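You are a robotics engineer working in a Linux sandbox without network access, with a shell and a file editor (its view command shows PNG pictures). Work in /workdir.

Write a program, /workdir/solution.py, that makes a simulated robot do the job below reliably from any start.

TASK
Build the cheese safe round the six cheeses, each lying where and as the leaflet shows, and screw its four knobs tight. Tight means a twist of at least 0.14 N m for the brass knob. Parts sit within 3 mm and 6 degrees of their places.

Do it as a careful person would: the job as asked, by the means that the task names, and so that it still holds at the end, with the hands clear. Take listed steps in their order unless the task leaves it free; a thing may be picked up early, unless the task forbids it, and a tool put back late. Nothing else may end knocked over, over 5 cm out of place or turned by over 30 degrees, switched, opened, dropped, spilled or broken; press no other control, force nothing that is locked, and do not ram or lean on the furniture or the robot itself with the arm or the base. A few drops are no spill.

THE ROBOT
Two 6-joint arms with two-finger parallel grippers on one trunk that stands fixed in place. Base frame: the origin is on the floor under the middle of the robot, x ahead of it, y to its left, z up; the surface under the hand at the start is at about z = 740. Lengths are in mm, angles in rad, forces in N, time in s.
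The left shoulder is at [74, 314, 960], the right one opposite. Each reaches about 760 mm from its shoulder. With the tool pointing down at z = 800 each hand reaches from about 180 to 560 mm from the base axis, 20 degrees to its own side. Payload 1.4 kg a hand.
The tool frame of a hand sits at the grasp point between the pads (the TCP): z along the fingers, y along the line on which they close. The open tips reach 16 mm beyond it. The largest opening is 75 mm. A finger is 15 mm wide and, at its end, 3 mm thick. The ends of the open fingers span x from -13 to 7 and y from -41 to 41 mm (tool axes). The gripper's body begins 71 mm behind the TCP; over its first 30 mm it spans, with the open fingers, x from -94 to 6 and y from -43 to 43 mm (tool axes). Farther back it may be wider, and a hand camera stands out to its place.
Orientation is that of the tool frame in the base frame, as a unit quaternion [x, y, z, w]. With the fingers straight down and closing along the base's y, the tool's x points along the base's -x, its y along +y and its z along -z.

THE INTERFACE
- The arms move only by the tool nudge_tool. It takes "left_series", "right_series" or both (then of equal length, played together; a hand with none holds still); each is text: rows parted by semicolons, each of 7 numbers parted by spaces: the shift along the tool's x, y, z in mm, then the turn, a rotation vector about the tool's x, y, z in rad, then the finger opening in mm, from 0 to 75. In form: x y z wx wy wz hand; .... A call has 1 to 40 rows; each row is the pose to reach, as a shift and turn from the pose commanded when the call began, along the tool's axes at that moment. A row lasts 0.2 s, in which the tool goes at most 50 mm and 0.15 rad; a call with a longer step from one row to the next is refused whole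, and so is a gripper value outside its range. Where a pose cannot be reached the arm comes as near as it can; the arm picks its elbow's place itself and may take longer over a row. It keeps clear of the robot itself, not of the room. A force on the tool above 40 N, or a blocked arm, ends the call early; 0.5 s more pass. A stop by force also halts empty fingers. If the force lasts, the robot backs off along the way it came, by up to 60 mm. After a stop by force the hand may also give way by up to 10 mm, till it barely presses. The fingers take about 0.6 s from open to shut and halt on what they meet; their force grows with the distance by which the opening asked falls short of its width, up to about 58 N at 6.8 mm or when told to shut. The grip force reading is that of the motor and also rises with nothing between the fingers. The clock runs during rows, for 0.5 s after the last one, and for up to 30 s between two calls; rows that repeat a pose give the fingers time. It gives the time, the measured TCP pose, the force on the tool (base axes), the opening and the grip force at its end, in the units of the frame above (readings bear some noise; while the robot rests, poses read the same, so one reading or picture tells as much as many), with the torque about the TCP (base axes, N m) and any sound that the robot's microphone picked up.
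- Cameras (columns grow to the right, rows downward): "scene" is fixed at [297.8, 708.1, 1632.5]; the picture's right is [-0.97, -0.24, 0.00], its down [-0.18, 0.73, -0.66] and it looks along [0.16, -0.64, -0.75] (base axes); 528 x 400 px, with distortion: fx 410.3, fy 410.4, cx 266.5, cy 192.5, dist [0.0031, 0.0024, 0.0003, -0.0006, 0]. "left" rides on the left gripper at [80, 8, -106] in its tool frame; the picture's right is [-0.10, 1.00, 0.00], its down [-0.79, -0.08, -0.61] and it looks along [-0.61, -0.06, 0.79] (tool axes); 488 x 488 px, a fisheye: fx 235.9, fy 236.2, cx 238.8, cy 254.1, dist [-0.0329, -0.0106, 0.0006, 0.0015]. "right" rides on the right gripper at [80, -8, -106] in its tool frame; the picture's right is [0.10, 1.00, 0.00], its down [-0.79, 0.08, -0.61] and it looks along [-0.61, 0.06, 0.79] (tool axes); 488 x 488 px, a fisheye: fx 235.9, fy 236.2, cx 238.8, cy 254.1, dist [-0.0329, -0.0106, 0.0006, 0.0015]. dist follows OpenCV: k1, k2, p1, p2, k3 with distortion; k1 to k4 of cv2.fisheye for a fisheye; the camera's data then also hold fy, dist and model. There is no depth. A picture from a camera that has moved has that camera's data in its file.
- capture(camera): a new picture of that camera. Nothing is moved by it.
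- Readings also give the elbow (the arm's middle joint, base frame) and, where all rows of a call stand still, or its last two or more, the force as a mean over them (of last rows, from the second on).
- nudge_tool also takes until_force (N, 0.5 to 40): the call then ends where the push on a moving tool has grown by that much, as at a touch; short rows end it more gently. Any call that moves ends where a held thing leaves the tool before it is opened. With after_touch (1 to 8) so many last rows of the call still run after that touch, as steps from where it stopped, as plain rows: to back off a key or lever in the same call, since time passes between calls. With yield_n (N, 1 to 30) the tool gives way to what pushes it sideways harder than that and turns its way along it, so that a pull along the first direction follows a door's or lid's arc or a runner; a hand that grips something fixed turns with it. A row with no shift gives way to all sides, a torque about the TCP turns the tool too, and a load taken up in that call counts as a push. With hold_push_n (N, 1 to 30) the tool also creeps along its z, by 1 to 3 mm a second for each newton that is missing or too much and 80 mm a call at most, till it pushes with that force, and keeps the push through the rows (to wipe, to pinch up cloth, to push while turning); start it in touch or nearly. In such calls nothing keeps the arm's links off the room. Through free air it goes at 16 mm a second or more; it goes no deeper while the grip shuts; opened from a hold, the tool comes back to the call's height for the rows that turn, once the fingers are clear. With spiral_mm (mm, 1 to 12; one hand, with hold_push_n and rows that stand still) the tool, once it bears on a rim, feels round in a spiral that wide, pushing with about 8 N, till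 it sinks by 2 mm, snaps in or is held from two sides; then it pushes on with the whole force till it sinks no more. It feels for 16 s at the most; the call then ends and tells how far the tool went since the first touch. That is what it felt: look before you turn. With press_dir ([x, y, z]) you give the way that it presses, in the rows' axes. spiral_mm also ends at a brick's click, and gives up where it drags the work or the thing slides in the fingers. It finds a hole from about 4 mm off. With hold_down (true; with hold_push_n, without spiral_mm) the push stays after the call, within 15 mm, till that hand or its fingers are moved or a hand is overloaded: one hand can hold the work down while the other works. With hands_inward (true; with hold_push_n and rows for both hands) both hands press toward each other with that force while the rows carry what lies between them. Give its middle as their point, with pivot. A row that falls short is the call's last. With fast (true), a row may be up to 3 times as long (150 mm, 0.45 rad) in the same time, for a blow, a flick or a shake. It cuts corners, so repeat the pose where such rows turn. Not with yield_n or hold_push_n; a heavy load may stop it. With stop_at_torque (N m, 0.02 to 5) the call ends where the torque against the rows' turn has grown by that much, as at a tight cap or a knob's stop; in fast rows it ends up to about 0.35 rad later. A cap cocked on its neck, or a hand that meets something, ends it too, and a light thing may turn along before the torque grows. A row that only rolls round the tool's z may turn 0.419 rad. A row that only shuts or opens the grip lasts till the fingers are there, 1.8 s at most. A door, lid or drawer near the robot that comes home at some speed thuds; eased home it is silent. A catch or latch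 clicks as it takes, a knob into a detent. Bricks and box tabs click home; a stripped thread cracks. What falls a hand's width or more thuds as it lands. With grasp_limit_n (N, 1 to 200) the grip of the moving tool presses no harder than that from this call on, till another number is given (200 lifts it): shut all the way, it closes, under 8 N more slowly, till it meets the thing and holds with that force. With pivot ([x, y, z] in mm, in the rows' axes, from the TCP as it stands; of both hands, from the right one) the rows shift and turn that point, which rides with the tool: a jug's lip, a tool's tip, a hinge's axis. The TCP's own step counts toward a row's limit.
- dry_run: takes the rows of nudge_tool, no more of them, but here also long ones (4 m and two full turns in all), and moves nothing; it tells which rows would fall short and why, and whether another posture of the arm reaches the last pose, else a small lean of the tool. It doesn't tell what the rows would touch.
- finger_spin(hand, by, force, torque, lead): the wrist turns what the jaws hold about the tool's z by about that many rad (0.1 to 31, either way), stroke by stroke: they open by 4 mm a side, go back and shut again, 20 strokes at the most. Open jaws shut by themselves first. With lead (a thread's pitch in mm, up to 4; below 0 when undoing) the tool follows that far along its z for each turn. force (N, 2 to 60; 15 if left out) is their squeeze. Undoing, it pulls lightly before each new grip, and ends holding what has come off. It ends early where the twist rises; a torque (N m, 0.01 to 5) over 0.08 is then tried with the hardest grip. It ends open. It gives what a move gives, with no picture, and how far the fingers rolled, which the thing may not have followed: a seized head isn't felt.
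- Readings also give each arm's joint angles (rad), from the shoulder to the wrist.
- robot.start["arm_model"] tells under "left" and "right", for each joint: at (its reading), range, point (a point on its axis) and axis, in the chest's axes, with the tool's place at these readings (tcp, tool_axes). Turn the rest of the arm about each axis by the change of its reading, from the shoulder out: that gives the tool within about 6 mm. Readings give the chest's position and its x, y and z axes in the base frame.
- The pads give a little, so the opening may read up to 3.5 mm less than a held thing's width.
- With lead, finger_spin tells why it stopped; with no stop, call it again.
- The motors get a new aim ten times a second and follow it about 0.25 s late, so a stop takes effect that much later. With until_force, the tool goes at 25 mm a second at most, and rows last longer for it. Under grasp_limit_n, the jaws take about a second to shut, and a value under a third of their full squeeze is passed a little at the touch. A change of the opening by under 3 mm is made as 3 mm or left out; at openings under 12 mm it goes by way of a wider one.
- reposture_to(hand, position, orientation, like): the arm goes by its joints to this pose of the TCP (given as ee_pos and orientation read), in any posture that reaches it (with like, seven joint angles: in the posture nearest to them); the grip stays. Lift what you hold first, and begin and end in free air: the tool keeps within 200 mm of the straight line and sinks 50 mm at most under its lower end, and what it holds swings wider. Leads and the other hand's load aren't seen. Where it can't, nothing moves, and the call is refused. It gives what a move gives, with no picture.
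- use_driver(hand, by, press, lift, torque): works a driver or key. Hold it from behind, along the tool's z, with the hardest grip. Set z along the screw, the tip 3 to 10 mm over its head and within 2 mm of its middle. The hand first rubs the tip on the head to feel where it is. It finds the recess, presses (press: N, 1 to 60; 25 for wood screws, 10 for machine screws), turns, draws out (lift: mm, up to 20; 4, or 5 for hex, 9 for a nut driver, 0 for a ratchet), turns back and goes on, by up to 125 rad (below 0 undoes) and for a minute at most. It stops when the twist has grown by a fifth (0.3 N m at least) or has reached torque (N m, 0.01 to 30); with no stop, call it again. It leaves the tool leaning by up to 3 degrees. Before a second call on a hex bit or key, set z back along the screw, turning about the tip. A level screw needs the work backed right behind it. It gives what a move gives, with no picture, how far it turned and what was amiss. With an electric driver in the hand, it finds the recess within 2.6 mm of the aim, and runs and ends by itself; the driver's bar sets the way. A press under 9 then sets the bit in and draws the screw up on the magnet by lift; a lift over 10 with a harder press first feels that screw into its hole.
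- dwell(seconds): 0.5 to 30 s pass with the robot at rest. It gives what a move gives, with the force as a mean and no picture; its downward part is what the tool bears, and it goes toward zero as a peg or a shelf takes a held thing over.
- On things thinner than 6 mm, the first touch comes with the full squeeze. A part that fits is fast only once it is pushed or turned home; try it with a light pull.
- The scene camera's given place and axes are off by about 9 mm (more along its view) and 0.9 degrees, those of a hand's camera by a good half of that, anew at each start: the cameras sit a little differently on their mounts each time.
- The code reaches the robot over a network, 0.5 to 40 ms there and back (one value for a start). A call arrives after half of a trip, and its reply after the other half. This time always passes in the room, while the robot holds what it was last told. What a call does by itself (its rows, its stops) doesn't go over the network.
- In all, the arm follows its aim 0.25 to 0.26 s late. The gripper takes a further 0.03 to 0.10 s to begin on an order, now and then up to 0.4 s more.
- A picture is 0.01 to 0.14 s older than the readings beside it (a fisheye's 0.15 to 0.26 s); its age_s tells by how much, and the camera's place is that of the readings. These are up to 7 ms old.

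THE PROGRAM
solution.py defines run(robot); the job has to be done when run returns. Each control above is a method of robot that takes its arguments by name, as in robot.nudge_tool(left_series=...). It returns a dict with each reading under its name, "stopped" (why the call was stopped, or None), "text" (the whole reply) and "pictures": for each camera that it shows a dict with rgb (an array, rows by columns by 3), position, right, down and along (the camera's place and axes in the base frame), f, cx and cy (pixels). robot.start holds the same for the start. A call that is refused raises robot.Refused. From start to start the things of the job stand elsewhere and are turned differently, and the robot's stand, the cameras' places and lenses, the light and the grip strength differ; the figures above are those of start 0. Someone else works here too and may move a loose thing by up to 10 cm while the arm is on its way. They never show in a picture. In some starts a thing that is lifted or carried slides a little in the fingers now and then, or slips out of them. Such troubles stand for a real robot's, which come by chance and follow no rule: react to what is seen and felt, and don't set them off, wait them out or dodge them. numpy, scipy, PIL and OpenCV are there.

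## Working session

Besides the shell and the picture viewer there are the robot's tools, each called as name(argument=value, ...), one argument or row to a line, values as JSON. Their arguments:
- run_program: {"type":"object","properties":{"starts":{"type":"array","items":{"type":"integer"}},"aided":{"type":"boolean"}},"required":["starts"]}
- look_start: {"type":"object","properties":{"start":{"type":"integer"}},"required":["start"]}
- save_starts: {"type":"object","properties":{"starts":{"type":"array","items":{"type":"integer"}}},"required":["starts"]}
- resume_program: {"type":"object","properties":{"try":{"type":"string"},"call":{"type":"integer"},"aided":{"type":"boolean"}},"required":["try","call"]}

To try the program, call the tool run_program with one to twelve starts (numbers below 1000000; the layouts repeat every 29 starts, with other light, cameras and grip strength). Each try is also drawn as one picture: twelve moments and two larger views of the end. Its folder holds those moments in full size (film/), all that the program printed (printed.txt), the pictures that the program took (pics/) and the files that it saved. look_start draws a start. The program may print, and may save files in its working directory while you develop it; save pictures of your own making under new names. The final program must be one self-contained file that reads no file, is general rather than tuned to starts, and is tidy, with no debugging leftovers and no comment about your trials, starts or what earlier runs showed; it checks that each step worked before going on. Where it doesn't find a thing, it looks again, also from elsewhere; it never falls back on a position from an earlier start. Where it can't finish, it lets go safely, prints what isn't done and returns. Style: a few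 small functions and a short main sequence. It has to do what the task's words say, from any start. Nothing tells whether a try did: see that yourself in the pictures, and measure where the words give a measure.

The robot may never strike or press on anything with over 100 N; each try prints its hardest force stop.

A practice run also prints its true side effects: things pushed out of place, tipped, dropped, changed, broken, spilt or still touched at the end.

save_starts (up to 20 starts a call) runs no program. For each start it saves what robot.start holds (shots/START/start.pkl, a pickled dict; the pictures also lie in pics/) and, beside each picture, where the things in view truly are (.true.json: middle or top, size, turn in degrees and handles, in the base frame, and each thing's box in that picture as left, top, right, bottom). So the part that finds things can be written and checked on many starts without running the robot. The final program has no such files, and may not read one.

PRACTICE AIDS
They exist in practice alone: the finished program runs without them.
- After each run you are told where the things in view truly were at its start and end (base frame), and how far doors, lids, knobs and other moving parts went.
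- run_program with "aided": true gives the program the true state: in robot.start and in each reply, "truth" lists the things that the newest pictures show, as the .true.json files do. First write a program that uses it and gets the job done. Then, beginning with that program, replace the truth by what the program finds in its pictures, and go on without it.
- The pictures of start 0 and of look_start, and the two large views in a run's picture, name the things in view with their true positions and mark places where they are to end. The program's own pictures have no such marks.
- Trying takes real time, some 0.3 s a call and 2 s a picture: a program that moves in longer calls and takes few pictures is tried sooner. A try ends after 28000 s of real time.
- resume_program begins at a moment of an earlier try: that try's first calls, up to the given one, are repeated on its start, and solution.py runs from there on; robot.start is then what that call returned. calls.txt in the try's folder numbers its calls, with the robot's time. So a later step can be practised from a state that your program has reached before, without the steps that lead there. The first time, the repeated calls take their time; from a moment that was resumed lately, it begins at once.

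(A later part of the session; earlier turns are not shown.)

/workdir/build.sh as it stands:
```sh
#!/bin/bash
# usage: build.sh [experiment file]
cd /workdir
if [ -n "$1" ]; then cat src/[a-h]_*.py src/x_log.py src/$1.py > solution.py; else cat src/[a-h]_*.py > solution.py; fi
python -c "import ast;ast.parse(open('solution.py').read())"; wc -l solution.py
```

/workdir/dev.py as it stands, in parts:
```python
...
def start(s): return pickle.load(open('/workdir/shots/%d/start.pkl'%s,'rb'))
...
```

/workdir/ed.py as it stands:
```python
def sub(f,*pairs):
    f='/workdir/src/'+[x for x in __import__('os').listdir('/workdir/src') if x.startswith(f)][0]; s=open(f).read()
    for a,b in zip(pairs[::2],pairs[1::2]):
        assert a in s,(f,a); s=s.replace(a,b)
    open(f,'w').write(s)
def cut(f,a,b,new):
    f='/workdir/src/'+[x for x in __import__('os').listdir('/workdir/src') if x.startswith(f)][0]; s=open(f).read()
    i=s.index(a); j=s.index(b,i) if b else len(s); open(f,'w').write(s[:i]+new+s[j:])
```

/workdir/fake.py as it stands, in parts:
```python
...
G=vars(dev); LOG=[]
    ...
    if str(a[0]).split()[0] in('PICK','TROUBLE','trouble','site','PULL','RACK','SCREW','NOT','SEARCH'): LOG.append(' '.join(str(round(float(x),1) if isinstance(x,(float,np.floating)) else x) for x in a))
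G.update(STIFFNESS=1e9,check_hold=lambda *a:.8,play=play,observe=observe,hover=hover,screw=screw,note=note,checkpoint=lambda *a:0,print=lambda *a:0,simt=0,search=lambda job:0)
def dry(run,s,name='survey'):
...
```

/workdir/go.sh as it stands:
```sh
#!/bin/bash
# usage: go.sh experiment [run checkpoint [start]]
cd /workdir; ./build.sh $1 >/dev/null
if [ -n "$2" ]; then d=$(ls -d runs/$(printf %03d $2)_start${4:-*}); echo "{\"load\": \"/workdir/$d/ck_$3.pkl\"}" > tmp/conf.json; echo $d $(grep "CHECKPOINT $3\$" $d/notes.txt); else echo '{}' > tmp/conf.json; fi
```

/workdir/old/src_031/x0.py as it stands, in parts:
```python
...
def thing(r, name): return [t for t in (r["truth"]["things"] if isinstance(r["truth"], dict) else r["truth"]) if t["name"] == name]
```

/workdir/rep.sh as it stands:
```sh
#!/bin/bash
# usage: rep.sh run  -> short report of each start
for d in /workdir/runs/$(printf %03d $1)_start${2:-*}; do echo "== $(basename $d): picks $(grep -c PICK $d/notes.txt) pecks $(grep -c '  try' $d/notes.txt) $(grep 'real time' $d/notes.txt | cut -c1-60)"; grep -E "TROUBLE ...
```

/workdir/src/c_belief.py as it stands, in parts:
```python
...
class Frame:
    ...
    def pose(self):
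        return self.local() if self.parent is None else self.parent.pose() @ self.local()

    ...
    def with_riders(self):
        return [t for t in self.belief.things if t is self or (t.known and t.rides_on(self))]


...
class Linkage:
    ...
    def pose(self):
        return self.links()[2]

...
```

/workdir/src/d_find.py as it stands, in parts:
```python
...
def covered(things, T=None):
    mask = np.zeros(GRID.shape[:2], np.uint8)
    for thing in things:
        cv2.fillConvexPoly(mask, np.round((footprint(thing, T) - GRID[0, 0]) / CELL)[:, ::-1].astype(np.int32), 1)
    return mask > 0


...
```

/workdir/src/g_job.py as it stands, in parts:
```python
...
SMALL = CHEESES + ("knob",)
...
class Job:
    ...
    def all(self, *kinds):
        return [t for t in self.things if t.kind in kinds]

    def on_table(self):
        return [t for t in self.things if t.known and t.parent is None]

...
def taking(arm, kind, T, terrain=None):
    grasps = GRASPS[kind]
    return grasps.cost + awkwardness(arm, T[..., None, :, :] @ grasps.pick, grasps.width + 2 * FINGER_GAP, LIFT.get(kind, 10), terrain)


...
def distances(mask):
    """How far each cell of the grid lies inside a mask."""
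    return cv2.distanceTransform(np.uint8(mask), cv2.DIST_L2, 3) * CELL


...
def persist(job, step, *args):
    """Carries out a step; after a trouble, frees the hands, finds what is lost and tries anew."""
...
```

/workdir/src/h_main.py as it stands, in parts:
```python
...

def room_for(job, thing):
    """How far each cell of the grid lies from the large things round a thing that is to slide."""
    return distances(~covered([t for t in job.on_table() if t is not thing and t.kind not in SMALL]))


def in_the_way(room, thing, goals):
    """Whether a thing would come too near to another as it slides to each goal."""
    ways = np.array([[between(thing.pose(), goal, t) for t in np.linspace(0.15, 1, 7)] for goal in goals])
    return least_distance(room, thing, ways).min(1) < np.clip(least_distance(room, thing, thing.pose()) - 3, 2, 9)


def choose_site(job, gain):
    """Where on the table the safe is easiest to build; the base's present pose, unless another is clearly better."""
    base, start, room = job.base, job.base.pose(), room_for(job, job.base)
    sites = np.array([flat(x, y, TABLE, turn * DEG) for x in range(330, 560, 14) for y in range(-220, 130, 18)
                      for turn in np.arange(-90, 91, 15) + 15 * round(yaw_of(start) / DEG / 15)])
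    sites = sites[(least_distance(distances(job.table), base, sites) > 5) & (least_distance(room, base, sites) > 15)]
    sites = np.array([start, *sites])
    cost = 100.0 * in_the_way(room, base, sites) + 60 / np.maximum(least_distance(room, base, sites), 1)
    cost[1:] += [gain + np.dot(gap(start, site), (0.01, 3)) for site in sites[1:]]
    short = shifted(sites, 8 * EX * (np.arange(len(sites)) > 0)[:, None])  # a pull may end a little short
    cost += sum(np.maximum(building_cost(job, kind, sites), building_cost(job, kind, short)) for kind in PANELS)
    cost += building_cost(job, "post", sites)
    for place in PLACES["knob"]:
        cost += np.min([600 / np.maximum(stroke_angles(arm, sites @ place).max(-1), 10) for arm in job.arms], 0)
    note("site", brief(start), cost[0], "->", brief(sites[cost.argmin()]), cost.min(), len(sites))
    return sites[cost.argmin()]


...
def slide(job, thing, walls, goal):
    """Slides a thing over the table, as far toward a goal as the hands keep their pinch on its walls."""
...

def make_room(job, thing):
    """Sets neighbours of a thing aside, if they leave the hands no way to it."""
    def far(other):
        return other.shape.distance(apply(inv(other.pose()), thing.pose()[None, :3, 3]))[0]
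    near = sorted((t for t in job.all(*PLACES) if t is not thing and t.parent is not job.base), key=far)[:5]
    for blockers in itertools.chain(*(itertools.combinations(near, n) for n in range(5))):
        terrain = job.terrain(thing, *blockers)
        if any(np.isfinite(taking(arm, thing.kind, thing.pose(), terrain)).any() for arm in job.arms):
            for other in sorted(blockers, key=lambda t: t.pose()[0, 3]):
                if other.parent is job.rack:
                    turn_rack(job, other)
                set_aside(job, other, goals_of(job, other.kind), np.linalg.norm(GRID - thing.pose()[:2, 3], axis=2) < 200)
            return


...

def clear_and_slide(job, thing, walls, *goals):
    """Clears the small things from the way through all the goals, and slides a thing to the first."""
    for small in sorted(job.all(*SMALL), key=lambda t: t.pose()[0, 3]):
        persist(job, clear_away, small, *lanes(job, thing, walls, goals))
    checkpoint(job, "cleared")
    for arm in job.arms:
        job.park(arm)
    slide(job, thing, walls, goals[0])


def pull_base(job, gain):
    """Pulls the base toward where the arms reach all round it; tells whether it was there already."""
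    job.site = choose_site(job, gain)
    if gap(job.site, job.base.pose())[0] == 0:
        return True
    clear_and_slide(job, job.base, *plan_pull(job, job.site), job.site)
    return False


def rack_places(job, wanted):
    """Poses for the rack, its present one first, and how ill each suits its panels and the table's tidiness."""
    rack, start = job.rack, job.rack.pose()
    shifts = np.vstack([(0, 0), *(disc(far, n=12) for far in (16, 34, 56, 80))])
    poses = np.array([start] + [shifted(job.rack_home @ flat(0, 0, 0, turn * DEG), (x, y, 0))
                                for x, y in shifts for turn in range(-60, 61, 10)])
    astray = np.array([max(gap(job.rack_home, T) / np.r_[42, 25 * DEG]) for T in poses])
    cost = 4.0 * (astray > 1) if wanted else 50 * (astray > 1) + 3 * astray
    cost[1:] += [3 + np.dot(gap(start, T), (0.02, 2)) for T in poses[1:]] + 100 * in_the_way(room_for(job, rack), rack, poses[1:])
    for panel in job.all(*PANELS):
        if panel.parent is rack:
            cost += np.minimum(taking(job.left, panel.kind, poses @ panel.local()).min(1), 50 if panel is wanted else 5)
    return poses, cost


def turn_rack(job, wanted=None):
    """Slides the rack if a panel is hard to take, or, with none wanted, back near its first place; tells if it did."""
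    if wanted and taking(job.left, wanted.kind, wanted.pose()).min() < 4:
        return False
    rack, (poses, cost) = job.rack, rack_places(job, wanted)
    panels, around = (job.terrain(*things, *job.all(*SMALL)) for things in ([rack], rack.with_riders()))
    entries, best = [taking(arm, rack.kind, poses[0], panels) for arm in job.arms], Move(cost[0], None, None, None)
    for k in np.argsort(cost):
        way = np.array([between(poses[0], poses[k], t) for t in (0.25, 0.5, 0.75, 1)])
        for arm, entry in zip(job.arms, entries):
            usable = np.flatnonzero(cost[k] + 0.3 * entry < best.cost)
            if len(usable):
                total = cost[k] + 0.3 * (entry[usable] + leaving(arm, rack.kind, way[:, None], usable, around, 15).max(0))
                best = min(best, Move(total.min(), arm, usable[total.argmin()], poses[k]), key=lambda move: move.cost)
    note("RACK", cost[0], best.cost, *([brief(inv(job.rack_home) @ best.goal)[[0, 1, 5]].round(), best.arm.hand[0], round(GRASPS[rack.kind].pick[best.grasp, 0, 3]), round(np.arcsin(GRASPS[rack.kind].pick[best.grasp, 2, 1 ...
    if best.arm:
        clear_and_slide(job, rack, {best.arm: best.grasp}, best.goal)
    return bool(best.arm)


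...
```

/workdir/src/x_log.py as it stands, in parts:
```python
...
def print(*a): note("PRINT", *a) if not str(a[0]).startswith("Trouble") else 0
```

```bash
cd /workdir && export OMP_NUM_THREADS=1 && sed -i 's/G.update(STIFFNESS=1e9,/Arm.look=lambda s:None\nG.update(match_up=lambda *a:.8,snap=lambda *a:0,STIFFNESS=1e9,/' fake.py && (python fake.py 36 0,10 > tmp/f0.txt 2>&1 &  python fake.py 38 3,18 > tmp/f1.txt 2>&1; wait); cat tmp/f0.txt tmp/f1.txt | cut -c1-600; ./go.sh x2
```

```text
0 ok picks 27 sim 1597 cpu 152 ['site [678.7  15.2 740.   -0.    0.1  -3.8] 433.3 -> [428. -76. 740.   0.   0. -90.] 74.1 692', 'PULL tow 1 4 46.2', 'site [643.2 -12.5 740.    0.    0.   -3.8] 366.8 -> [428. -22. 740.   0.   0. -90.] 75.9 692', 'PULL 1 (np.int64(97), np.int64(4)) 3.2', 'site [600.2 -14.4 740.    0.    0.  -21.1] 306.4 -> [428. -22. 740.   0.   0. -90.] 74.6 663', 'PULL tow 1 12 26.7', 'site [556.2 -23.8 740.    0.    0.  -21.1] 207.9 -> [428. -22. 740.   0.   0. -90.] 78.2 663', 'PULL 5 (np.int64(4), np.int64(46)) 3.4', 'site [428. -22. 740.  -0.  -0. -90.] 60.8 -> [428. -22. 
3 ok picks 24 sim 1402 cpu 107 ['site [ 632.  -128.7  740.    -0.     0.    84.6] 326.6 -> [386. -40. 740.   0.   0.  90.] 65.1 1173', 'PULL 4 (np.int64(92), np.int64(124)) 1.5', 'site [435.2 -57.7 740.    0.    0.   88.9] 66.2 -> [435.2 -57.7 740.    0.    0.   88.9] 66.2 1173'] ['65.0 20.5 [-16.   4.  60.] l -85 30', '57.2 6.2 [0. 0. 0.] l -7 12', '0.0 0.0', ' right 130 20.0', ' left 220 0.0', ' left 140 40.0', ' right 230 0.0'] []
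18 ok picks 28 sim 1533 cpu 104 ['site [565.3 -94.9 740.    0.1   0.1 166.9] 194.7 -> [386.  -4. 740.   0.   0.  90.] 64.5 998', 'PULL 4 (np.int64(51), np.int64(90)) 3.0', 'site [421.9 -22.2 740.    0.    0.  105.4] 58.0 -> [421.9 -22.2 740.    0.    0.  105.4] 58.0 1014'] ['65.0 18.8 [-14.   8.  60.] l -89 18', '57.2 6.2 [0. 0. 0.] l -11 12', '0.0 0.0', ' left 230 0.0', ' left 190 10.0', ' right 140 30.0', ' right 230 0.0'] []
bash:  3806 Killed                     python fake.py 36 0,10 > tmp/f0.txt 2>&1
```

```bash
cd /workdir && export OMP_NUM_THREADS=1 && free -m | head -2; cat /sys/fs/cgroup/memory.max 2>/dev/null; ps aux --sort=-rss | head -5 | cut -c1-160; cat tmp/f0.txt | cut -c590-900; cat > z.py <<'EOF'
from fake import *
import tracemalloc,resource
tracemalloc.start()
def wrap(n):
    f=G[n]
    def g(*a,**k):
        tracemalloc.reset_peak(); t=time.time(); r=f(*a,**k); c,p=tracemalloc.get_traced_memory()
        if p>1.5e8 or time.time()-t>6: print(n,c>>20,p>>20,round(time.time()-t),flush=True)
        return r
    G[n]=g
for n in ('choose_site','stopovers','plan_move','rack_places','plan_pull','route','lanes'): wrap(n)
dry(36,10)
EOF
timeout 500 python z.py | cut -c1-900 | tail -30
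```

```text
               total        used        free      shared  buff/cache   available
Mem:            3984         244        3839          13          48        3740
USER       PID %CPU %MEM    VSZ   RSS TTY      STAT START   TIME COMMAND
root         1  0.3  0.3  65732 13232 ?        S<Ll 06:04   0:36 /process_api --firecracker-init --addr 0.0.0.0:2024 --max-ws-buffer-size 32768 --block-local-co
agent     3836  0.0  0.1   7112  4220 ?        R    08:42   0:00 ps aux --sort=-rss
agent     3838  0.0  0.0   7696  3344 ?        S    08:42   0:00 cut -c1-160
[428. -22. 740.  -0.  -0. -90.] 60.8 676'] ['60.0 16.1 [ 0. 35. 50.] l -7 6', '56.0 5.9 [0. 0. 0.] l -11 6', '0.0 0.0', ' left 130 30.0', ' right 220 0.0', ' left 230 0.0', ' right 130 30.0'] []
lanes 2830 2833 0
lanes 2830 2833 0
lanes 2830 2833 0
lanes 2830 2833 0
lanes 2830 2833 0
lanes 2830 2833 0
lanes 2830 2833 0
lanes 2830 2833 0
rack_places 2844 2942 7
lanes 2870 2872 0
lanes 2870 2872 0
lanes 2870 2872 0
lanes 2870 2872 0
lanes 2870 2872 0
lanes 2870 2872 0
lanes 2870 2872 0
lanes 2870 2872 0
lanes 2870 2872 0
lanes 2870 2872 0
rack_places 2883 2982 7
lanes 2910 2912 0
lanes 2910 2912 0
lanes 2910 2912 0
lanes 2910 2912 0
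lanes 2910 2912 0
lanes 2910 2912 0
lanes 2910 2912 0
lanes 2910 2912 0
lanes 2910 2912 0
lanes 2910 2912 0
```

```bash
cd /workdir && export OMP_NUM_THREADS=1 && cat > z.py <<'EOF'
from fake import *
import tracemalloc,resource,gc
tracemalloc.start(3)
def wrap(n):
    f=G[n]
    def g(*a,**k):
        r=f(*a,**k); c,p=tracemalloc.get_traced_memory()
        if c>5e8:
            print(n,c>>20,LOG[-3:])
            for s in tracemalloc.take_snapshot().statistics('traceback')[:3]: print(s.size>>20,s.count,s.traceback.format()[::2])
            gc.collect(); print(tracemalloc.get_traced_memory()[0]>>20); os._exit(0)
        return r
    G[n]=g
for n in ('choose_site','stopovers','plan_move','rack_places','plan_pull','route','lanes'): wrap(n)
dry(36,10)
EOF
timeout 500 python -u z.py | cut -c1-500 | tail -8
```

```text
lanes 480 ['RACK 56.5 11.1 [16.  0. 20.] r 89 -18', 'RACK 56.5 11.1 [16.  0. 20.] r 89 -18', 'RACK 56.5 11.1 [16.  0. 20.] r 89 -18']
315 432 ['  File "/workdir/src/h_main.py", line 218', '  File "/workdir/src/g_job.py", line 47', '  File "/workdir/src/f_plan.py", line 81']
157 216 ['  File "/workdir/src/h_main.py", line 164', '  File "/workdir/src/g_job.py", line 47', '  File "/workdir/src/f_plan.py", line 81']
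2 50 ['  File "/workdir/src/h_main.py", line 182', '  File "/workdir/z.py", line 7', '  File "/workdir/src/h_main.py", line 151']
481
```

```bash
cd /workdir && export OMP_NUM_THREADS=1 && python - <<'EOF'
from ed import *
sub('h_','''def room_for(job, thing):
    """How far each cell of the grid lies from the large things round a thing that is to slide."""
    return distances(~covered([t for t in job.on_table() if t is not thing and t.kind not in SMALL]))
''','''def room_for(job, *movers):
    """How far each cell of the grid lies from the things on the table that stay where they are."""
    return distances(~covered([t for t in job.on_table() if t not in movers]))
''','room_for(job, job.base)','room_for(job, job.base, *job.all(*SMALL))',
'def rack_places(job, wanted):','def rack_places(job, wanted, room):','in_the_way(room_for(job, rack), rack, poses[1:])','in_the_way(room, rack, poses[1:])',
'''    rack, (poses, cost) = job.rack, rack_places(job, wanted)
    panels, around = (job.terrain(*things, *job.all(*SMALL)) for things in ([rack], rack.with_riders()))
''','''    rack, small = job.rack, [t for t in job.all(*SMALL) if t.parent is None and can_take(job, t)]
    poses, cost = rack_places(job, wanted, room_for(job, rack, *small))
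    panels, around = job.terrain(rack, *small), job.terrain(*rack.with_riders(), *small)
''','clear_and_slide(job, rack, {best.arm','clear_and_slide(job, rack, small, {best.arm',
'def clear_and_slide(job, thing, walls, *goals):','def clear_and_slide(job, thing, small, walls, *goals):',
'''    for small in sorted(job.all(*SMALL), key=lambda t: t.pose()[0, 3]):
        persist(job, clear_away, small, ''','''    for other in sorted(small, key=lambda t: t.pose()[0, 3]):
        persist(job, clear_away, other, ''',
'clear_and_slide(job, job.base, *plan_pull','clear_and_slide(job, job.base, job.all(*SMALL), *plan_pull',
'''        terrain = job.terrain(thing, *blockers)
        if any(np.isfinite(taking(arm, thing.kind, thing.pose(), terrain)).any() for arm in job.arms):
''','''        if can_take(job, thing, *blockers):
''','''def make_room(job, thing):''','''def can_take(job, thing, *without):
    terrain = job.terrain(thing, *without)
    return any(np.isfinite(taking(arm, thing.kind, thing.pose(), terrain)).any() for arm in job.arms)


def make_room(job, thing):''')
EOF
(ulimit -v 2500000; python fake.py 36 10 v > tmp/f0.txt 2>&1 &  python fake.py 36 20 > tmp/f1.txt 2>&1; wait); cat tmp/f1.txt tmp/f0.txt | cut -c1-110 | head -50
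```

```text
20 ok picks 25 sim 1357 cpu 72 ['site [ 598.7 -154.3  740.    -0.1    0.    90.5] 240.3 -> [428. -58. 740.   0
10 ok picks 30 sim 1582 cpu 81 ['site [671.9 -28.2 740.   -0.1  -0.1  82.4] 378.2 -> [400. -22. 740.   0.   0.
site [671.9 -28.2 740.   -0.1  -0.1  82.4] 378.2 -> [400. -22. 740.   0.   0.  75.] 47.9 650
PULL 5 (np.int64(92), np.int64(100)) 5.3
PICK heart 4.6 right 45 tilt 20.0 w 50.0 [347.  -41.8] -> [ 363. -466.  740.    0.    0.    0.]
PICK square 4.6 left 111 tilt 20.0 w 46.0 [ 367.2 -122.7] -> [447. 500. 740.   0.   0.  90.]
PICK knob 4.4 right 92 tilt 20.0 w 22.0 [377.1  84.6] -> [ 468. -550.  740.   -0.   -0.  -90.]
PICK knob 4.4 right 70 tilt 20.0 w 22.0 [414.5  30.3] -> [ 384. -571.  740.   -0.   -0.  -90.]
PICK yellow 5.4 left 171 tilt 40.0 w 46.0 [ 472.9 -151.7] -> [552. 458. 740.   0.   0.  60.]
PICK log 5.7 right 201 tilt 30.0 w 32 [493.9 -76.8] -> [ 468. -634.  740.    0.    0.   90.]
PICK pyramid 5.1 left 12 tilt 20.0 w 46.0 [507.6  46.6] -> [363. 479. 740.   0.   0.  90.]
site [400. -22. 740.   0.   0.  75.] 40.5 -> [400. -22. 740.   0.   0.  75.] 40.5 650
PICK pyramid 1.2 left 12 tilt 20.0 w 46.0 [363. 479.] -> [400. -22. 764.   0.   0. -15.]
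RACK 56.5 11.1 [16.  0. 20.] r 89 -18
PICK long 8.4 left 63 tilt 50.0 w 8 [618.8 243.2] -> [363. 479. 740.   0.   0.  90.]
TROUBLE the white is out of reach
PICK long 7.3 left 45 tilt 30.0 w 8 [582.9 230.4] -> [321. 479. 740.   0.   0.  90.]
PICK white 8.8 left 31 tilt 45.0 w 46.0 [704.4 171.9] -> [594.  17. 740.   0.   0. -60.]
PICK white 2.1 right 138 tilt 40.0 w 46.0 [594.  17.] -> [386.5 -72.2 764.    0.    0.  -15. ]
PICK yellow 1.6 left 191 tilt 20.0 w 46.0 [552. 458.] -> [413.5  28.2 764.    0.    0.  -45. ]
PICK shelf 1.4 right 15 tilt 20.0 w 49.0 [ 365.3 -297.2] -> [ 400.  -22.  764.   -0.   -0. -105.]
PICK heart 1.2 right 45 tilt 20.0 w 50.0 [ 363. -466.] -> [386.5 -72.2 820.    0.    0.   75. ]
PICK log 3.6 right 188 tilt 20.0 w 32 [ 468. -634.] -> [400. -22. 820.   0.   0.  75.]
PICK square 2.3 left 105 tilt 0.0 w 46.0 [447. 500.] -> [413.5  28.2 820.    0.    0.  165. ]
PICK post 2.9 left 39 tilt 40.0 w 26.0 [423.2 336.4] -> [ 446.6 -138.   764.     0.     0.    75. ]
PICK post 1.5 left 15 tilt 20.0 w 26.0 [402.9 238.2] -> [498.3  55.2 764.    0.    0.  165. ]
PICK post 1.3 left 37 tilt 20.0 w 26.0 [413.1 287.1] -> [301.7 -99.2 764.    0.    0.  -15. ]
PICK post 1.3 left 4 tilt 20.0 w 26.0 [433.3 385.4] -> [ 353.4   94.   764.    -0.    -0.  -105. ]
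PICK short 1.7 left 36 tilt 20.0 w 8 [511.1 205.3] -> [425.9  74.6 764.    0.    0.  -15. ]
PICK short 2.2 left 54 tilt 40.0 w 8 [547.2 217.7] -> [ 374.1 -118.6  764.     0.     0.   -15. ]
PICK long 1.6 left 36 tilt 20.0 w 8 [321. 479.] -> [ 327.6   -2.6  764.    -0.    -0.  -105. ]
PICK long 4.4 left 72 tilt 60.0 w 8 [363. 479.] -> [ 472.4  -41.4  764.    -0.    -0.  -105. ]
RACK 2.4 2.4
PICK roof 1.3 right 191 tilt 20.0 w 23.0 [ 551.1 -361.9] -> [400. -22. 874.   0.   0.  75.]
PICK knob 1.9 right 70 tilt 20.0 w 22.0 [ 384. -571.] -> [ 446.6 -138.   884.     0.     0.   -15. ]
PICK knob 2.1 left 170 tilt 30.0 w 22.0 [429.4 179.4] -> [498.3  55.2 884.    0.    0.   45. ]
PICK knob 1.9 right 92 tilt 20.0 w 22.0 [ 468. -550.] -> [301.7 -99.2 884.    0.    0.  -15. ]
PICK knob 2.1 left 136 tilt 20.0 w 22.0 [296.6 347.4] -> [ 353.4   94.   884.    -0.    -0.  -135. ]
SCREW left 140 30.0
SCREW right 230 0.0
SCREW left 230 0.0
SCREW right 220 10.0
```

```bash
cd /workdir && ./go.sh x2; rm -rf old/src_042; cp -r src old/src_042; df -h /workdir | tail -1
```

```text
/dev/vda        252G  2.6G   79G   4% /
```

run_program(
  starts=[0,3,6,10,21,23],
  aided=true,
)

```text
start 0: the program ran to its end; ended at 2646 s after 1449 calls; force stops 0; side effects: none; picture: runs/042_start0/film.png
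truly, at the start (base frame, mm): marble base middle [688.0, 15.0, 752.0], turned 176.0 degrees; grooved post middle [494.0, 318.0, 820.0], turned 89.0 degrees; grooved post middle [493.0, 268.0, 820.0], turned 89.0 degrees; grooved post middle [492.0, 218.0, 820.0], turned 89.0 degrees; grooved post middle [492.0, 168.0, 820.0], turned 89.0 degrees; short gauze panel middle [573.0, 240.0, 800.0], turned -90.0 degrees; short gauze panel middle [611.0, 240.0, 800.0], turned -90.0 degrees; long gauze panel middle [649.0, 240.0, 800.0], turned -90.0 degrees; long gauze panel middle [687.0, 240.0, 800.0], turned -90.0 degrees; slatted shelf middle [450.0, -453.0, 768.0], turned -79.0 degrees; wooden roof middle [652.0, -372.0, 758.0], turned -86.0 degrees; round white cheese middle [382.0, 12.0, 757.0], turned 42.0 degrees; pyramid cheese middle [488.0, -164.0, 759.0], turned -23.0 degrees; round yellow cheese middle [667.0, -190.0, 753.0], turned 17.0 degrees; heart cheese middle [461.0, -298.0, 752.0], turned -179.0 degrees; log cheese middle [486.0, -50.0, 754.0], turned 41.0 degrees
truly, at the end (base frame, mm): marble base middle [438.0, -40.0, 752.0], turned 91.0 degrees; grooved post middle [361.0, 59.0, 822.0], turned -92.0 degrees; grooved post middle [511.0, 61.0, 822.0], turned 177.0 degrees; grooved post middle [515.0, -139.0, 822.0], turned 87.0 degrees; grooved post middle [364.0, -141.0, 822.0], turned -3.0 degrees; short gauze panel middle [436.0, 60.0, 818.0], turned 1.0 degrees; short gauze panel middle [439.0, -140.0, 818.0], turned 1.0 degrees; long gauze panel middle [363.0, -41.0, 818.0], turned -89.0 degrees; long gauze panel middle [513.0, -39.0, 818.0], turned -88.0 degrees; slatted shelf middle [438.0, -39.0, 792.0], turned 90.0 degrees; wooden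 roof middle [437.0, -39.0, 892.0], turned -89.0 degrees; round white cheese middle [438.0, 12.0, 781.0], turned -11.0 degrees; round yellow cheese middle [438.0, -93.0, 777.0], turned 80.0 degrees; square cheese middle [440.0, -94.0, 832.0], turned -1.0 degrees; brass knob middle [511.0, 61.0, 895.0], turned -154.0 degrees; brass knob middle [364.0, -141.0, 895.0], turned -60.0 degrees

start 3: the program ran to its end; ended at 959 s after 539 calls; force stops 0; side effects: safe post is still touched; picture: runs/042_start3/film.png
truly, at the start (base frame, mm): marble base middle [638.0, -130.0, 752.0], turned -96.0 degrees; grooved post middle [490.0, 291.0, 820.0], turned 93.0 degrees; grooved post middle [493.0, 241.0, 820.0], turned 93.0 degrees; grooved post middle [496.0, 191.0, 820.0], turned 93.0 degrees; grooved post middle [499.0, 141.0, 820.0], turned 93.0 degrees; short gauze panel middle [604.0, 169.0, 800.0], turned -106.0 degrees; short gauze panel middle [641.0, 158.0, 800.0], turned -106.0 degrees; long gauze panel middle [677.0, 148.0, 800.0], turned -106.0 degrees; long gauze panel middle [714.0, 138.0, 800.0], turned -106.0 degrees; slatted shelf middle [381.0, -524.0, 768.0], turned -94.0 degrees; wooden roof middle [558.0, -453.0, 758.0], turned -89.0 degrees; round white cheese middle [473.0, -145.0, 757.0], turned -133.0 degrees; pyramid cheese middle [415.0, -353.0, 759.0], turned -98.0 degrees; round yellow cheese middle [373.0, -46.0, 753.0], turned 14.0 degrees; heart cheese middle [344.0, -380.0, 752.0], turned 5.0 degrees; log cheese middle [341.0, 325.0, 754.0], turned -20.0 degrees
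truly, at the end (base frame, mm): marble base middle [397.0, -43.0, 752.0], turned -90.0 degrees; grooved post middle [494.0, 291.0, 820.0], turned 93.0 degrees; grooved post middle [511.0, 395.0, 806.0], turned -163.0 degrees; grooved post middle [471.0, -144.0, 822.0], turned 90.0 degrees; grooved post middle [321.0, -142.0, 822.0], turned 0.0 degrees; short gauze panel middle [641.0, 158.0, 800.0], turned -106.0 degrees; long gauze panel middle [677.0, 148.0, 800.0], turned -106.0 degrees; long gauze panel middle [714.0, 138.0, 800.0], turned -106.0 degrees; slatted shelf middle [398.0, -43.0, 792.0], turned 90.0 degrees; wooden roof middle [558.0, -453.0, 758.0], turned -89.0 degrees; round white cheese middle [397.0, -96.0, 781.0], turned -79.0 degrees; pyramid cheese middle [397.0, -42.0, 783.0], turned -90.0 degrees; round yellow cheese middle [397.0, 9.0, 777.0], turned -19.0 degrees; heart cheese middle [395.0, -95.0, 832.0], turned 90.0 degrees; log cheese middle [397.0, -43.0, 834.0], turned -90.0 degrees; square cheese middle [398.0, 8.0, 832.0], turned 90.0 degrees

start 6: the program ran to its end; ended at 1084 s after 567 calls; force stops 0; side effects: none; picture: runs/042_start6/film.png
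truly, at the start (base frame, mm): marble base middle [652.0, -94.0, 752.0], turned -169.0 degrees; grooved post middle [444.0, 314.0, 820.0], turned 90.0 degrees; grooved post middle [443.0, 264.0, 820.0], turned 90.0 degrees; grooved post middle [443.0, 214.0, 820.0], turned 90.0 degrees; grooved post middle [443.0, 164.0, 820.0], turned 90.0 degrees; short gauze panel middle [587.0, 205.0, 800.0], turned -102.0 degrees; short gauze panel middle [624.0, 197.0, 800.0], turned -102.0 degrees; long gauze panel middle [661.0, 189.0, 800.0], turned -102.0 degrees; long gauze panel middle [699.0, 181.0, 800.0], turned -102.0 degrees; slatted shelf middle [400.0, -484.0, 768.0], turned 77.0 degrees; wooden roof middle [606.0, -394.0, 758.0], turned -89.0 degrees; round white cheese middle [307.0, 208.0, 757.0], turned 67.0 degrees; pyramid cheese middle [343.0, -303.0, 759.0], turned 43.0 degrees; round yellow cheese middle [453.0, -327.0, 753.0], turned -179.0 degrees; heart cheese middle [468.0, -213.0, 752.0], turned 175.0 degrees; log cheese middle [378.0, -166.0, 754.0], turned -158.0 degrees
truly, at the end (base frame, mm): marble base middle [397.0, -38.0, 752.0], turned -91.0 degrees; grooved post middle [404.0, 102.0, 769.0], turned -91.0 degrees; grooved post middle [320.0, -137.0, 822.0], turned -1.0 degrees; grooved post middle [474.0, 61.0, 822.0], turned 178.0 degrees; grooved post middle [470.0, -140.0, 822.0], turned 89.0 degrees; short gauze panel middle [587.0, 205.0, 800.0], turned -102.0 degrees; short gauze panel middle [624.0, 197.0, 800.0], turned -102.0 degrees; long gauze panel middle [661.0, 189.0, 800.0], turned -102.0 degrees; long gauze panel middle [699.0, 181.0, 800.0], turned -102.0 degrees; slatted shelf middle [397.0, -37.0, 792.0], turned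 -90.0 degrees; wooden roof middle [606.0, -394.0, 758.0], turned -89.0 degrees; round white cheese middle [396.0, -89.0, 781.0], turned 61.0 degrees; pyramid cheese middle [396.0, -38.0, 783.0], turned -1.0 degrees; round yellow cheese middle [398.0, 13.0, 777.0], turned -36.0 degrees; heart cheese middle [395.0, -90.0, 832.0], turned 89.0 degrees; log cheese middle [397.0, -38.0, 834.0], turned -91.0 degrees

start 10: the program ran to its end; ended at 1223 s after 645 calls; force stops 0; side effects: none; picture: runs/042_start10/film.png
truly, at the start (base frame, mm): marble base middle [678.0, -27.0, 752.0], turned 82.0 degrees; grooved post middle [441.0, 386.0, 820.0], turned 78.0 degrees; grooved post middle [430.0, 337.0, 820.0], turned 78.0 degrees; grooved post middle [420.0, 288.0, 820.0], turned 78.0 degrees; grooved post middle [410.0, 239.0, 820.0], turned 78.0 degrees; short gauze panel middle [516.0, 241.0, 800.0], turned -91.0 degrees; short gauze panel middle [554.0, 241.0, 800.0], turned -91.0 degrees; long gauze panel middle [592.0, 240.0, 800.0], turned -91.0 degrees; long gauze panel middle [630.0, 240.0, 800.0], turned -91.0 degrees; slatted shelf middle [370.0, -295.0, 768.0], turned -88.0 degrees; wooden roof middle [555.0, -361.0, 758.0], turned -96.0 degrees; round white cheese middle [721.0, 181.0, 757.0], turned -145.0 degrees; pyramid cheese middle [512.0, 48.0, 759.0], turned -173.0 degrees; round yellow cheese middle [479.0, -149.0, 753.0], turned -31.0 degrees; heart cheese middle [354.0, -39.0, 752.0], turned 140.0 degrees; log cheese middle [501.0, -74.0, 754.0], turned -68.0 degrees
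truly, at the end (base frame, mm): marble base middle [411.0, -17.0, 752.0], turned 75.0 degrees; grooved post middle [441.0, 386.0, 820.0], turned 78.0 degrees; grooved post middle [556.0, 459.0, 814.0], turned 60.0 degrees; grooved post middle [420.0, 288.0, 820.0], turned 78.0 degrees; grooved post middle [410.0, 239.0, 820.0], turned 78.0 degrees; short gauze panel middle [522.0, 209.0, 800.0], turned -74.0 degrees; short gauze panel middle [558.0, 219.0, 800.0], turned -74.0 degrees; long gauze panel middle [344.0, 248.0, 794.0], turned -90.0 degrees; long gauze panel middle [362.0, 456.0, 794.0], turned 91.0 degrees; slatted shelf middle [442.0, 129.0, 780.0], turned 96.0 degrees; wooden roof middle [555.0, -361.0, 758.0], turned -96.0 degrees; round white cheese middle [398.0, -55.0, 781.0], turned -172.0 degrees; heart cheese middle [384.0, -176.0, 755.0], turned 3.0 degrees; log cheese middle [340.0, -145.0, 754.0], turned -94.0 degrees; brass knob middle [362.0, -612.0, 751.0], turned 164.0 degrees; brass knob middle [305.0, 349.0, 751.0], turned -128.0 degrees

start 21: the program ran to its end; ended at 987 s after 561 calls; force stops 0; side effects: none; picture: runs/042_start21/film.png
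truly, at the start (base frame, mm): marble base middle [545.0, -170.0, 752.0], turned -172.0 degrees; grooved post middle [431.0, 256.0, 820.0], turned 99.0 degrees; grooved post middle [438.0, 206.0, 820.0], turned 99.0 degrees; grooved post middle [446.0, 157.0, 820.0], turned 99.0 degrees; grooved post middle [453.0, 108.0, 820.0], turned 99.0 degrees; short gauze panel middle [616.0, 138.0, 800.0], turned -121.0 degrees; short gauze panel middle [648.0, 118.0, 800.0], turned -121.0 degrees; long gauze panel middle [681.0, 99.0, 800.0], turned -121.0 degrees; long gauze panel middle [714.0, 79.0, 800.0], turned -121.0 degrees; slatted shelf middle [378.0, -499.0, 768.0], turned -76.0 degrees; wooden roof middle [580.0, -476.0, 758.0], turned -89.0 degrees; round white cheese middle [357.0, -43.0, 757.0], turned -100.0 degrees; pyramid cheese middle [366.0, -224.0, 759.0], turned 173.0 degrees; round yellow cheese middle [316.0, -337.0, 753.0], turned 11.0 degrees; heart cheese middle [399.0, -329.0, 752.0], turned -99.0 degrees; log cheese middle [472.0, 44.0, 754.0], turned 91.0 degrees
truly, at the end (base frame, mm): marble base middle [408.0, -137.0, 752.0], turned -179.0 degrees; grooved post middle [507.0, -61.0, 822.0], turned -179.0 degrees; grooved post middle [306.0, -64.0, 822.0], turned -89.0 degrees; grooved post middle [309.0, -214.0, 822.0], turned 2.0 degrees; grooved post middle [509.0, -210.0, 822.0], turned 91.0 degrees; short gauze panel middle [618.0, 137.0, 800.0], turned -121.0 degrees; short gauze panel middle [650.0, 117.0, 800.0], turned -121.0 degrees; long gauze panel middle [683.0, 97.0, 800.0], turned -121.0 degrees; long gauze panel middle [715.0, 78.0, 800.0], turned -121.0 degrees; slatted shelf middle [408.0, -137.0, 792.0], turned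 1.0 degrees; wooden roof middle [580.0, -476.0, 758.0], turned -89.0 degrees; round white cheese middle [355.0, -138.0, 781.0], turned 19.0 degrees; pyramid cheese middle [407.0, -136.0, 783.0], turned 91.0 degrees; round yellow cheese middle [459.0, -138.0, 777.0], turned 101.0 degrees; heart cheese middle [357.0, -137.0, 832.0], turned 2.0 degrees; log cheese middle [409.0, -139.0, 834.0], turned -179.0 degrees

start 23: the program ran to its end; ended at 1349 s after 811 calls; force stops 0; side effects: none; picture: runs/042_start23/film.png
truly, at the start (base frame, mm): marble base middle [664.0, -109.0, 752.0], turned -97.0 degrees; grooved post middle [473.0, 201.0, 820.0], turned 92.0 degrees; grooved post middle [475.0, 151.0, 820.0], turned 92.0 degrees; grooved post middle [477.0, 101.0, 820.0], turned 92.0 degrees; grooved post middle [479.0, 51.0, 820.0], turned 92.0 degrees; short gauze panel middle [598.0, 170.0, 800.0], turned -86.0 degrees; short gauze panel middle [636.0, 173.0, 800.0], turned -86.0 degrees; long gauze panel middle [674.0, 175.0, 800.0], turned -86.0 degrees; long gauze panel middle [712.0, 178.0, 800.0], turned -86.0 degrees; slatted shelf middle [411.0, -531.0, 768.0], turned -93.0 degrees; wooden roof middle [627.0, -532.0, 758.0], turned -107.0 degrees; round white cheese middle [458.0, -209.0, 757.0], turned -129.0 degrees; pyramid cheese middle [518.0, -312.0, 759.0], turned 131.0 degrees; round yellow cheese middle [380.0, -32.0, 753.0], turned 33.0 degrees; heart cheese middle [374.0, -354.0, 752.0], turned 115.0 degrees; log cheese middle [482.0, -32.0, 754.0], turned -63.0 degrees
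truly, at the end (base frame, mm): marble base middle [441.0, -148.0, 752.0], turned -90.0 degrees; grooved post middle [366.0, -47.0, 822.0], turned -90.0 degrees; grooved post middle [365.0, -247.0, 822.0], turned -3.0 degrees; grooved post middle [515.0, -248.0, 822.0], turned 90.0 degrees; grooved post middle [516.0, -48.0, 822.0], turned 180.0 degrees; short gauze panel middle [439.0, -248.0, 818.0], turned 180.0 degrees; short gauze panel middle [441.0, -48.0, 818.0], turned 0.0 degrees; long gauze panel middle [367.0, -147.0, 818.0], turned -90.0 degrees; long gauze panel middle [516.0, -148.0, 818.0], turned -90.0 degrees; slatted shelf middle [442.0, -148.0, 792.0], turned 90.0 degrees; wooden roof middle [627.0, -532.0, 758.0], turned -107.0 degrees; round white cheese middle [440.0, -201.0, 781.0], turned -69.0 degrees; pyramid cheese middle [441.0, -149.0, 783.0], turned 180.0 degrees; round yellow cheese middle [442.0, -98.0, 777.0], turned 67.0 degrees; heart cheese middle [440.0, -201.0, 832.0], turned 90.0 degrees; log cheese middle [440.0, -149.0, 834.0], turned -90.0 degrees
```

```bash
cd /workdir; N=10 ./rep.sh 42
```

```text
== 042_start0: picks 31 pecks 40 [1449  2646] real time 5103.72 cpu 314.79 MB 488
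[1238  2100] !! stopped in row 4 (left hand): the torque grew by the amount asked; the commanded pose is now the measured one []
[1322  2292] !! stopped in row 12 (right hand): the torque grew by the amount asked; the commanded pose is now the measured one []
[1379  2457] !! stopped in row 17 (left hand): the torque grew by the amount asked; the commanded pose is now the measured one []
[1436  2622] !! stopped in row 13 (right hand): the torque grew by the amount asked; the commanded pose is now the measured one []
[1448  2639] ALL DONE
== 042_start10: picks 21 pecks 0 [ 645  1222] real time 1787.82 cpu 204.96 MB 457
[ 277   534] TROUBLE the white is out of reach
[ 315   603] TROUBLE something is in the way of the left hand
[ 568  1020] trouble the base is not where it was
[ 569  1022] TROUBLE the base is not where it was
[ 570  1023] SEARCH ['base'] [405.28 -19.94 740.  ]
[ 575  1038] SEARCH ['base'] [ 270. -100.  740.]
[ 579  1050] SEARCH ['base'] [270. 150. 740.]
[ 583  1058] SEARCH ['base'] [ 270. -350.  740.]
[ 587  1074] SEARCH ['base'] [270. 400. 740.]
[ 591  1084] SEARCH ['base'] [ 480. -100.  740.]
== 042_start21: picks 18 pecks 4 [ 561   987] real time 1447.34 cpu 180.76 MB 533
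[ 290   528] !! stopped in row 13 (right hand): the held thing left the tool; the commanded pose is now the measured one []
[ 291   529] trouble stopped in row 13 (right hand): the held thing left the tool; the commanded pose is now the measured one
[ 293   531] TROUBLE stopped in row 13 (right hand): the held thing left the tool; the commanded pose is now the measured one
[ 293   531] SEARCH ['log'] [425.5  -81.29 740.  ]
[ 483   827] TROUBLE the fingers missed the wall of the panel rack
[ 498   857] TROUBLE the fingers missed the wall of the panel rack
[ 513   887] TROUBLE the fingers missed the wall of the panel rack
[ 528   917] TROUBLE the fingers missed the wall of the panel rack
[ 543   947] TROUBLE the fingers missed the wall of the panel rack
[ 558   977] TROUBLE the fingers missed the wall of the panel rack
== 042_start23: picks 29 pecks 14 [ 811  1349] real time 2035.49 cpu 210.39 MB 481
[ 519   858] trouble the short sticks on its way down
[ 540   886] trouble the short sticks on its way down
[ 542   894] TROUBLE the short sticks on its way down
[ 706  1141] trouble the long sticks on its way down
[ 763  1220] trouble the long is not where it was set
[ 763  1220] TROUBLE the long is not where it was set
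[ 763  1220] SEARCH ['long'] [ 511.69 -148.04  740.  ]
[ 770  1243] TROUBLE the long is not where it was
[ 770  1243] SEARCH ['long'] [ 550.14 -153.33  740.  ]
[ 774  1253] SEARCH ['long'] [ 270. -100.  740.]
== 042_start3: picks 19 pecks 3 [ 539   959] real time 1427.34 cpu 215.36 MB 625
[  35    92] !! stopped in row 5 (left hand): the held thing left the tool; the commanded pose is now the measured one []
[  36    93] TROUBLE stopped in row 5 (left hand): the held thing left the tool; the commanded pose is now the measured one
[  38    95] SEARCH ['knob'] [356.81  56.78 740.  ]
[ 152   277] !! None ["left hand out of reach, approached as far as the arm can: row 6 (row 6: the arm would meet the robot's body; short by 5.0 mm an
[ 154   278] PRINT The base stopped short: a pose was out of reach
[ 373   700] !! stopped in row 8 (left hand): the held thing left the tool; the commanded pose is now the measured one []
[ 374   700] trouble stopped in row 8 (left hand): the held thing left the tool; the commanded pose is now the measured one
[ 376   702] TROUBLE stopped in row 8 (left hand): the held thing left the tool; the commanded pose is now the measured one
[ 376   702] SEARCH ['log'] [416.79 174.4  740.  ]
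[ 522   927] !! stopped in row 5 (left hand): the held thing left the tool; the commanded pose is now the measured one []
== 042_start6: picks 17 pecks 4 [ 567  1084] real time 1528.95 cpu 200.72 MB 596
[ 163   307] !! None ["left hand out of reach, approached as far as the arm can: row 6 (row 6: the arm would meet the robot's body; short by 4.0 mm an
[ 165   309] PRINT The base stopped short: a pose was out of reach
[ 495   894] !! stopped in row 27 (left hand): the held thing left the tool; the commanded pose is now the measured one []
[ 496   894] trouble stopped in row 27 (left hand): the held thing left the tool; the commanded pose is now the measured one
[ 498   896] TROUBLE stopped in row 27 (left hand): the held thing left the tool; the commanded pose is now the measured one
[ 498   896] SEARCH ['post'] [326.27 119.01 740.  ]
[ 502   903] SEARCH ['post'] [ 270. -100.  740.]
[ 507   918] SEARCH ['post'] [270. 150. 740.]
[ 512   936] SEARCH ['post'] [ 270. -350.  740.]
[ 517   952] SEARCH ['post'] [270. 400. 740.]
```

```bash
cd /workdir && export OMP_NUM_THREADS=1; show(){ awk -v a=$2 -v b=$3 '{n=substr($0,2,4)+0} n>=a && n<=b' runs/042_start$1/notes.txt | grep -v offers | cut -c1-${W:-170}; }; show 3 29 38; echo; show 3 366 382; echo; show 3 514 540 | tail -32; echo; show 6 488 498; echo; show 21 284 298
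```

```text
[  29    84]   see left 0.82: knob 0.88/38 finger+ 0.88/63 finger- 0.86/63 
[  29    84]   moved [ 1.  -1.   0.2  0.1  0.1  0.9]
[  32    88]   at grasp [ 0.2 -0.1  0.3  0.2  0.   0.1] lag [-0.59  0.22 -1.11]
[  33    89]   grip 21.0 40.7 [-0.1  -0.77 -0.44]
[  35    92] !! stopped in row 5 (left hand): the held thing left the tool; the commanded pose is now the measured one []
[  36    93]   aim anew left [-0.5 -0.1 -0.   0.1  0.1 -0.1] chest axes: [[1.0, 0.0, 0.0], [0.0, 1.0, 0.0], [0.0, 0.0, 1.0]]
[  36    93] TROUBLE stopped in row 5 (left hand): the held thing left the tool; the commanded pose is now the measured one
[  38    95] SEARCH ['knob'] [356.81  56.78 740.  ]

[ 368   692]   at grasp [-0.3 -0.  -0.1 -0.1  0.   0.1] lag [ 0.54 -0.63  0.08]
[ 369   694]   grip 31.2 6.4 [-0.16 -0.25 -0.  ]
[ 372   697]   see left 0.65: log 0.68/76 finger+ 0.84/56 finger- 0.84/54 
[ 372   697]   in hand [-0.16  0.04  0.25  0.71  0.35 -0.67] lag [ 1.13 -0.36  1.  ] 31.2 6.2
[ 373   700] !! stopped in row 8 (left hand): the held thing left the tool; the commanded pose is now the measured one []
[ 374   700]   aim anew left [ 0.3  0.1  0.3  0.  -0.  -0. ] chest axes: [[1.0, 0.0, 0.0], [0.0, 1.0, 0.0], [0.0, 0.0, 1.0]]
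[ 374   700] trouble stopped in row 8 (left hand): the held thing left the tool; the commanded pose is now the measured one
[ 376   702] TROUBLE stopped in row 8 (left hand): the held thing left the tool; the commanded pose is now the measured one
[ 376   702] SEARCH ['log'] [416.79 174.4  740.  ]
[ 380   710] PICK log 2.84 left 187 tilt 20.0 w 32 [384.8 288.5] -> [393.4 -42.9 820.4  -0.   -0.   89.8]
[ 382   714]   see left 0.72: log 0.74/82 finger+ 0.87/63 finger- 0.81/63 
[ 382   714]   moved [-1.6 -2.2 -0.4 -0.1 -0.   0.1]

[ 515   914]   left at [-0.2  0.2 -0.  -0.2 -0.1  0.2]
[ 515   914] PICK post 1.4 left 15 tilt 20.0 w 26.0 [488.1 242.8] -> [468.8  56.9 764.5  -0.1  -0.  179.9]
[ 517   919]   see left 0.73: post 0.76/75 post rack 0.73/109 post 0.71/129 finger+ 0.90/63 finger- 0.79/63 
[ 517   919]   moved [-1.3  0.1  0.1 -0.  -0.1  0.1]
[ 519   923]   at grasp [ 0.5  0.4  0.1 -0.  -0.1 -0. ] lag [ 0.91  0.38 -0.63]
[ 520   924]   grip 25.4 35.7 [ 0.81  0.58 -0.53]
[ 522   927] !! stopped in row 5 (left hand): the held thing left the tool; the commanded pose is now the measured one []
[ 523   928]   aim anew left [-0.3  0.2  0.6  0.1  0.   0.1] chest axes: [[1.0, 0.0, 0.0], [0.0, 1.0, 0.0], [0.0, 0.0, 1.0]]
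[ 523   928] TROUBLE stopped in row 5 (left hand): the held thing left the tool; the commanded pose is now the measured one
[ 526   936]   see left 0.44: post 0.45/98 finger+ 0.74/32 finger- 0.73/23 
[ 527   938] TROUBLE something is in the way of the left hand
[ 530   943]   see left 0.42: post 0.52/78 finger+ 0.63/25 finger- 0.67/33 WIDE7 0.18
[ 531   946] TROUBLE something is in the way of the left hand
[ 534   950]   see left 0.36: post 0.46/87 finger+ 0.73/40 finger- 0.79/39 WIDE6 0.19
[ 535   953] !! None ['left hand out of reach, approached as far as the arm can: row 8 (row 8: joint 4 at its end (1 is at the shoulder); short by 4.0 mm and 0.07 rad)']
[ 536   954]   aim anew left [-2.8 -1.4  1.7 -0.1  0.1  0. ] chest axes: [[1.0, 0.0, 0.0], [0.0, 1.0, 0.0], [0.0, 0.0, 1.0]]
[ 536   954] TROUBLE a pose was out of reach
[ 537   955] TROUBLE there is no place to set down the post
[ 538   957] TROUBLE there is no place to set down the post
[ 538   957] NOT DONE a step failed time and again
[ 538   957] CHECKPOINT failed
[ 539   959] PRINT The left hand could not be parked: there is no place to set down the post
[ 539   959] final shelf [   0.6   -0.7   23.7   -0.    -0.1 -179.8]
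[ 539   959] final pyramid [ 1.5 -0.5 24.9 -0.   0.  -0. ]
[ 539   959] final white [-52.6  -0.2  24.    0.1  -0.1 -27.6]
[ 539   959] final yellow [  53.1    0.3   24.1    0.1   -0.1 -119.1]
[ 539   959] final heart [-52.1   1.5  80.3  -0.1   0.1   0.1]
[ 539   959] final log [ 0.2  0.5 80.1  0.1  0.2  0.5]
[ 539   959] final square [51.9 -0.5 80.1 -0.3 -0.4 -0.1]
[ 539   959] final post [-99.8  75.2  24.   -0.2   0.1 -89.8]
[ 539   959] final post [-100.   -75.6   24.1    0.     0.1   -0.1]
[ 539   959] real time 1427.34 cpu 215.36 MB 625

[ 488   879]   see left 0.78: post 0.80/128 post rack 0.74/101 finger+ 0.88/65 finger- 0.91/65 
[ 488   879]   moved [ 2.  -0.  -0.  -0.   0.1  0.1]
[ 490   882]   at grasp [-0.2 -0.3 -0.4 -0.1  0.1  0. ] lag [ 0.52  0.91 -0.41]
[ 491   884]   grip 25.5 34.8 [ 0.12  0.81 -0.41]
[ 494   887]   see left 0.65: post 0.67/129 finger+ 0.86/45 finger- 0.88/43 
[ 494   887]   in hand [-0.4  -0.05  0.06  0.24 -0.08  0.14] lag [-0.49  0.02  2.66] 25.5 34.6
[ 495   894] !! stopped in row 27 (left hand): the held thing left the tool; the commanded pose is now the measured one []
[ 496   894]   aim anew left [ 0.1  0.3 -0.1 -0.  -0.1  0. ] chest axes: [[1.0, 0.0, 0.0], [0.0, 1.0, 0.0], [0.0, 0.0, 1.0]]
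[ 496   894] trouble stopped in row 27 (left hand): the held thing left the tool; the commanded pose is now the measured one
[ 498   896] TROUBLE stopped in row 27 (left hand): the held thing left the tool; the commanded pose is now the measured one
[ 498   896] SEARCH ['post'] [326.27 119.01 740.  ]

[ 285   519]   at grasp [-0.1  0.2 -0.3 -0.1  0.   0.2] lag [ 0.17  0.23 -0.94]
[ 286   522]   grip 30.7 7.2 [ 0.16 -0.57 -0.53]
[ 289   524]   see right 0.54: log 0.56/78 finger+ 0.84/58 finger- 0.76/58 
[ 289   524]   in hand [-0.59  0.08 -0.04  0.04  0.2  -0.43] lag [ 0.73 -0.28  1.76] 30.7 7.6
[ 290   528] !! stopped in row 13 (right hand): the held thing left the tool; the commanded pose is now the measured one []
[ 291   529]   aim anew right [ 0.1  0.1  0.3  0.  -0.   0. ] chest axes: [[1.0, 0.0, 0.0], [0.0, 1.0, 0.0], [0.0, 0.0, 1.0]]
[ 291   529] trouble stopped in row 13 (right hand): the held thing left the tool; the commanded pose is now the measured one
[ 293   531] TROUBLE stopped in row 13 (right hand): the held thing left the tool; the commanded pose is now the measured one
[ 293   531] SEARCH ['log'] [425.5  -81.29 740.  ]
[ 297   538] PICK log 15.18 right 197 tilt 37.71 w 32 [344.6  28.1] -> [ 405. -319.  740.    0.    0.   90.]
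```

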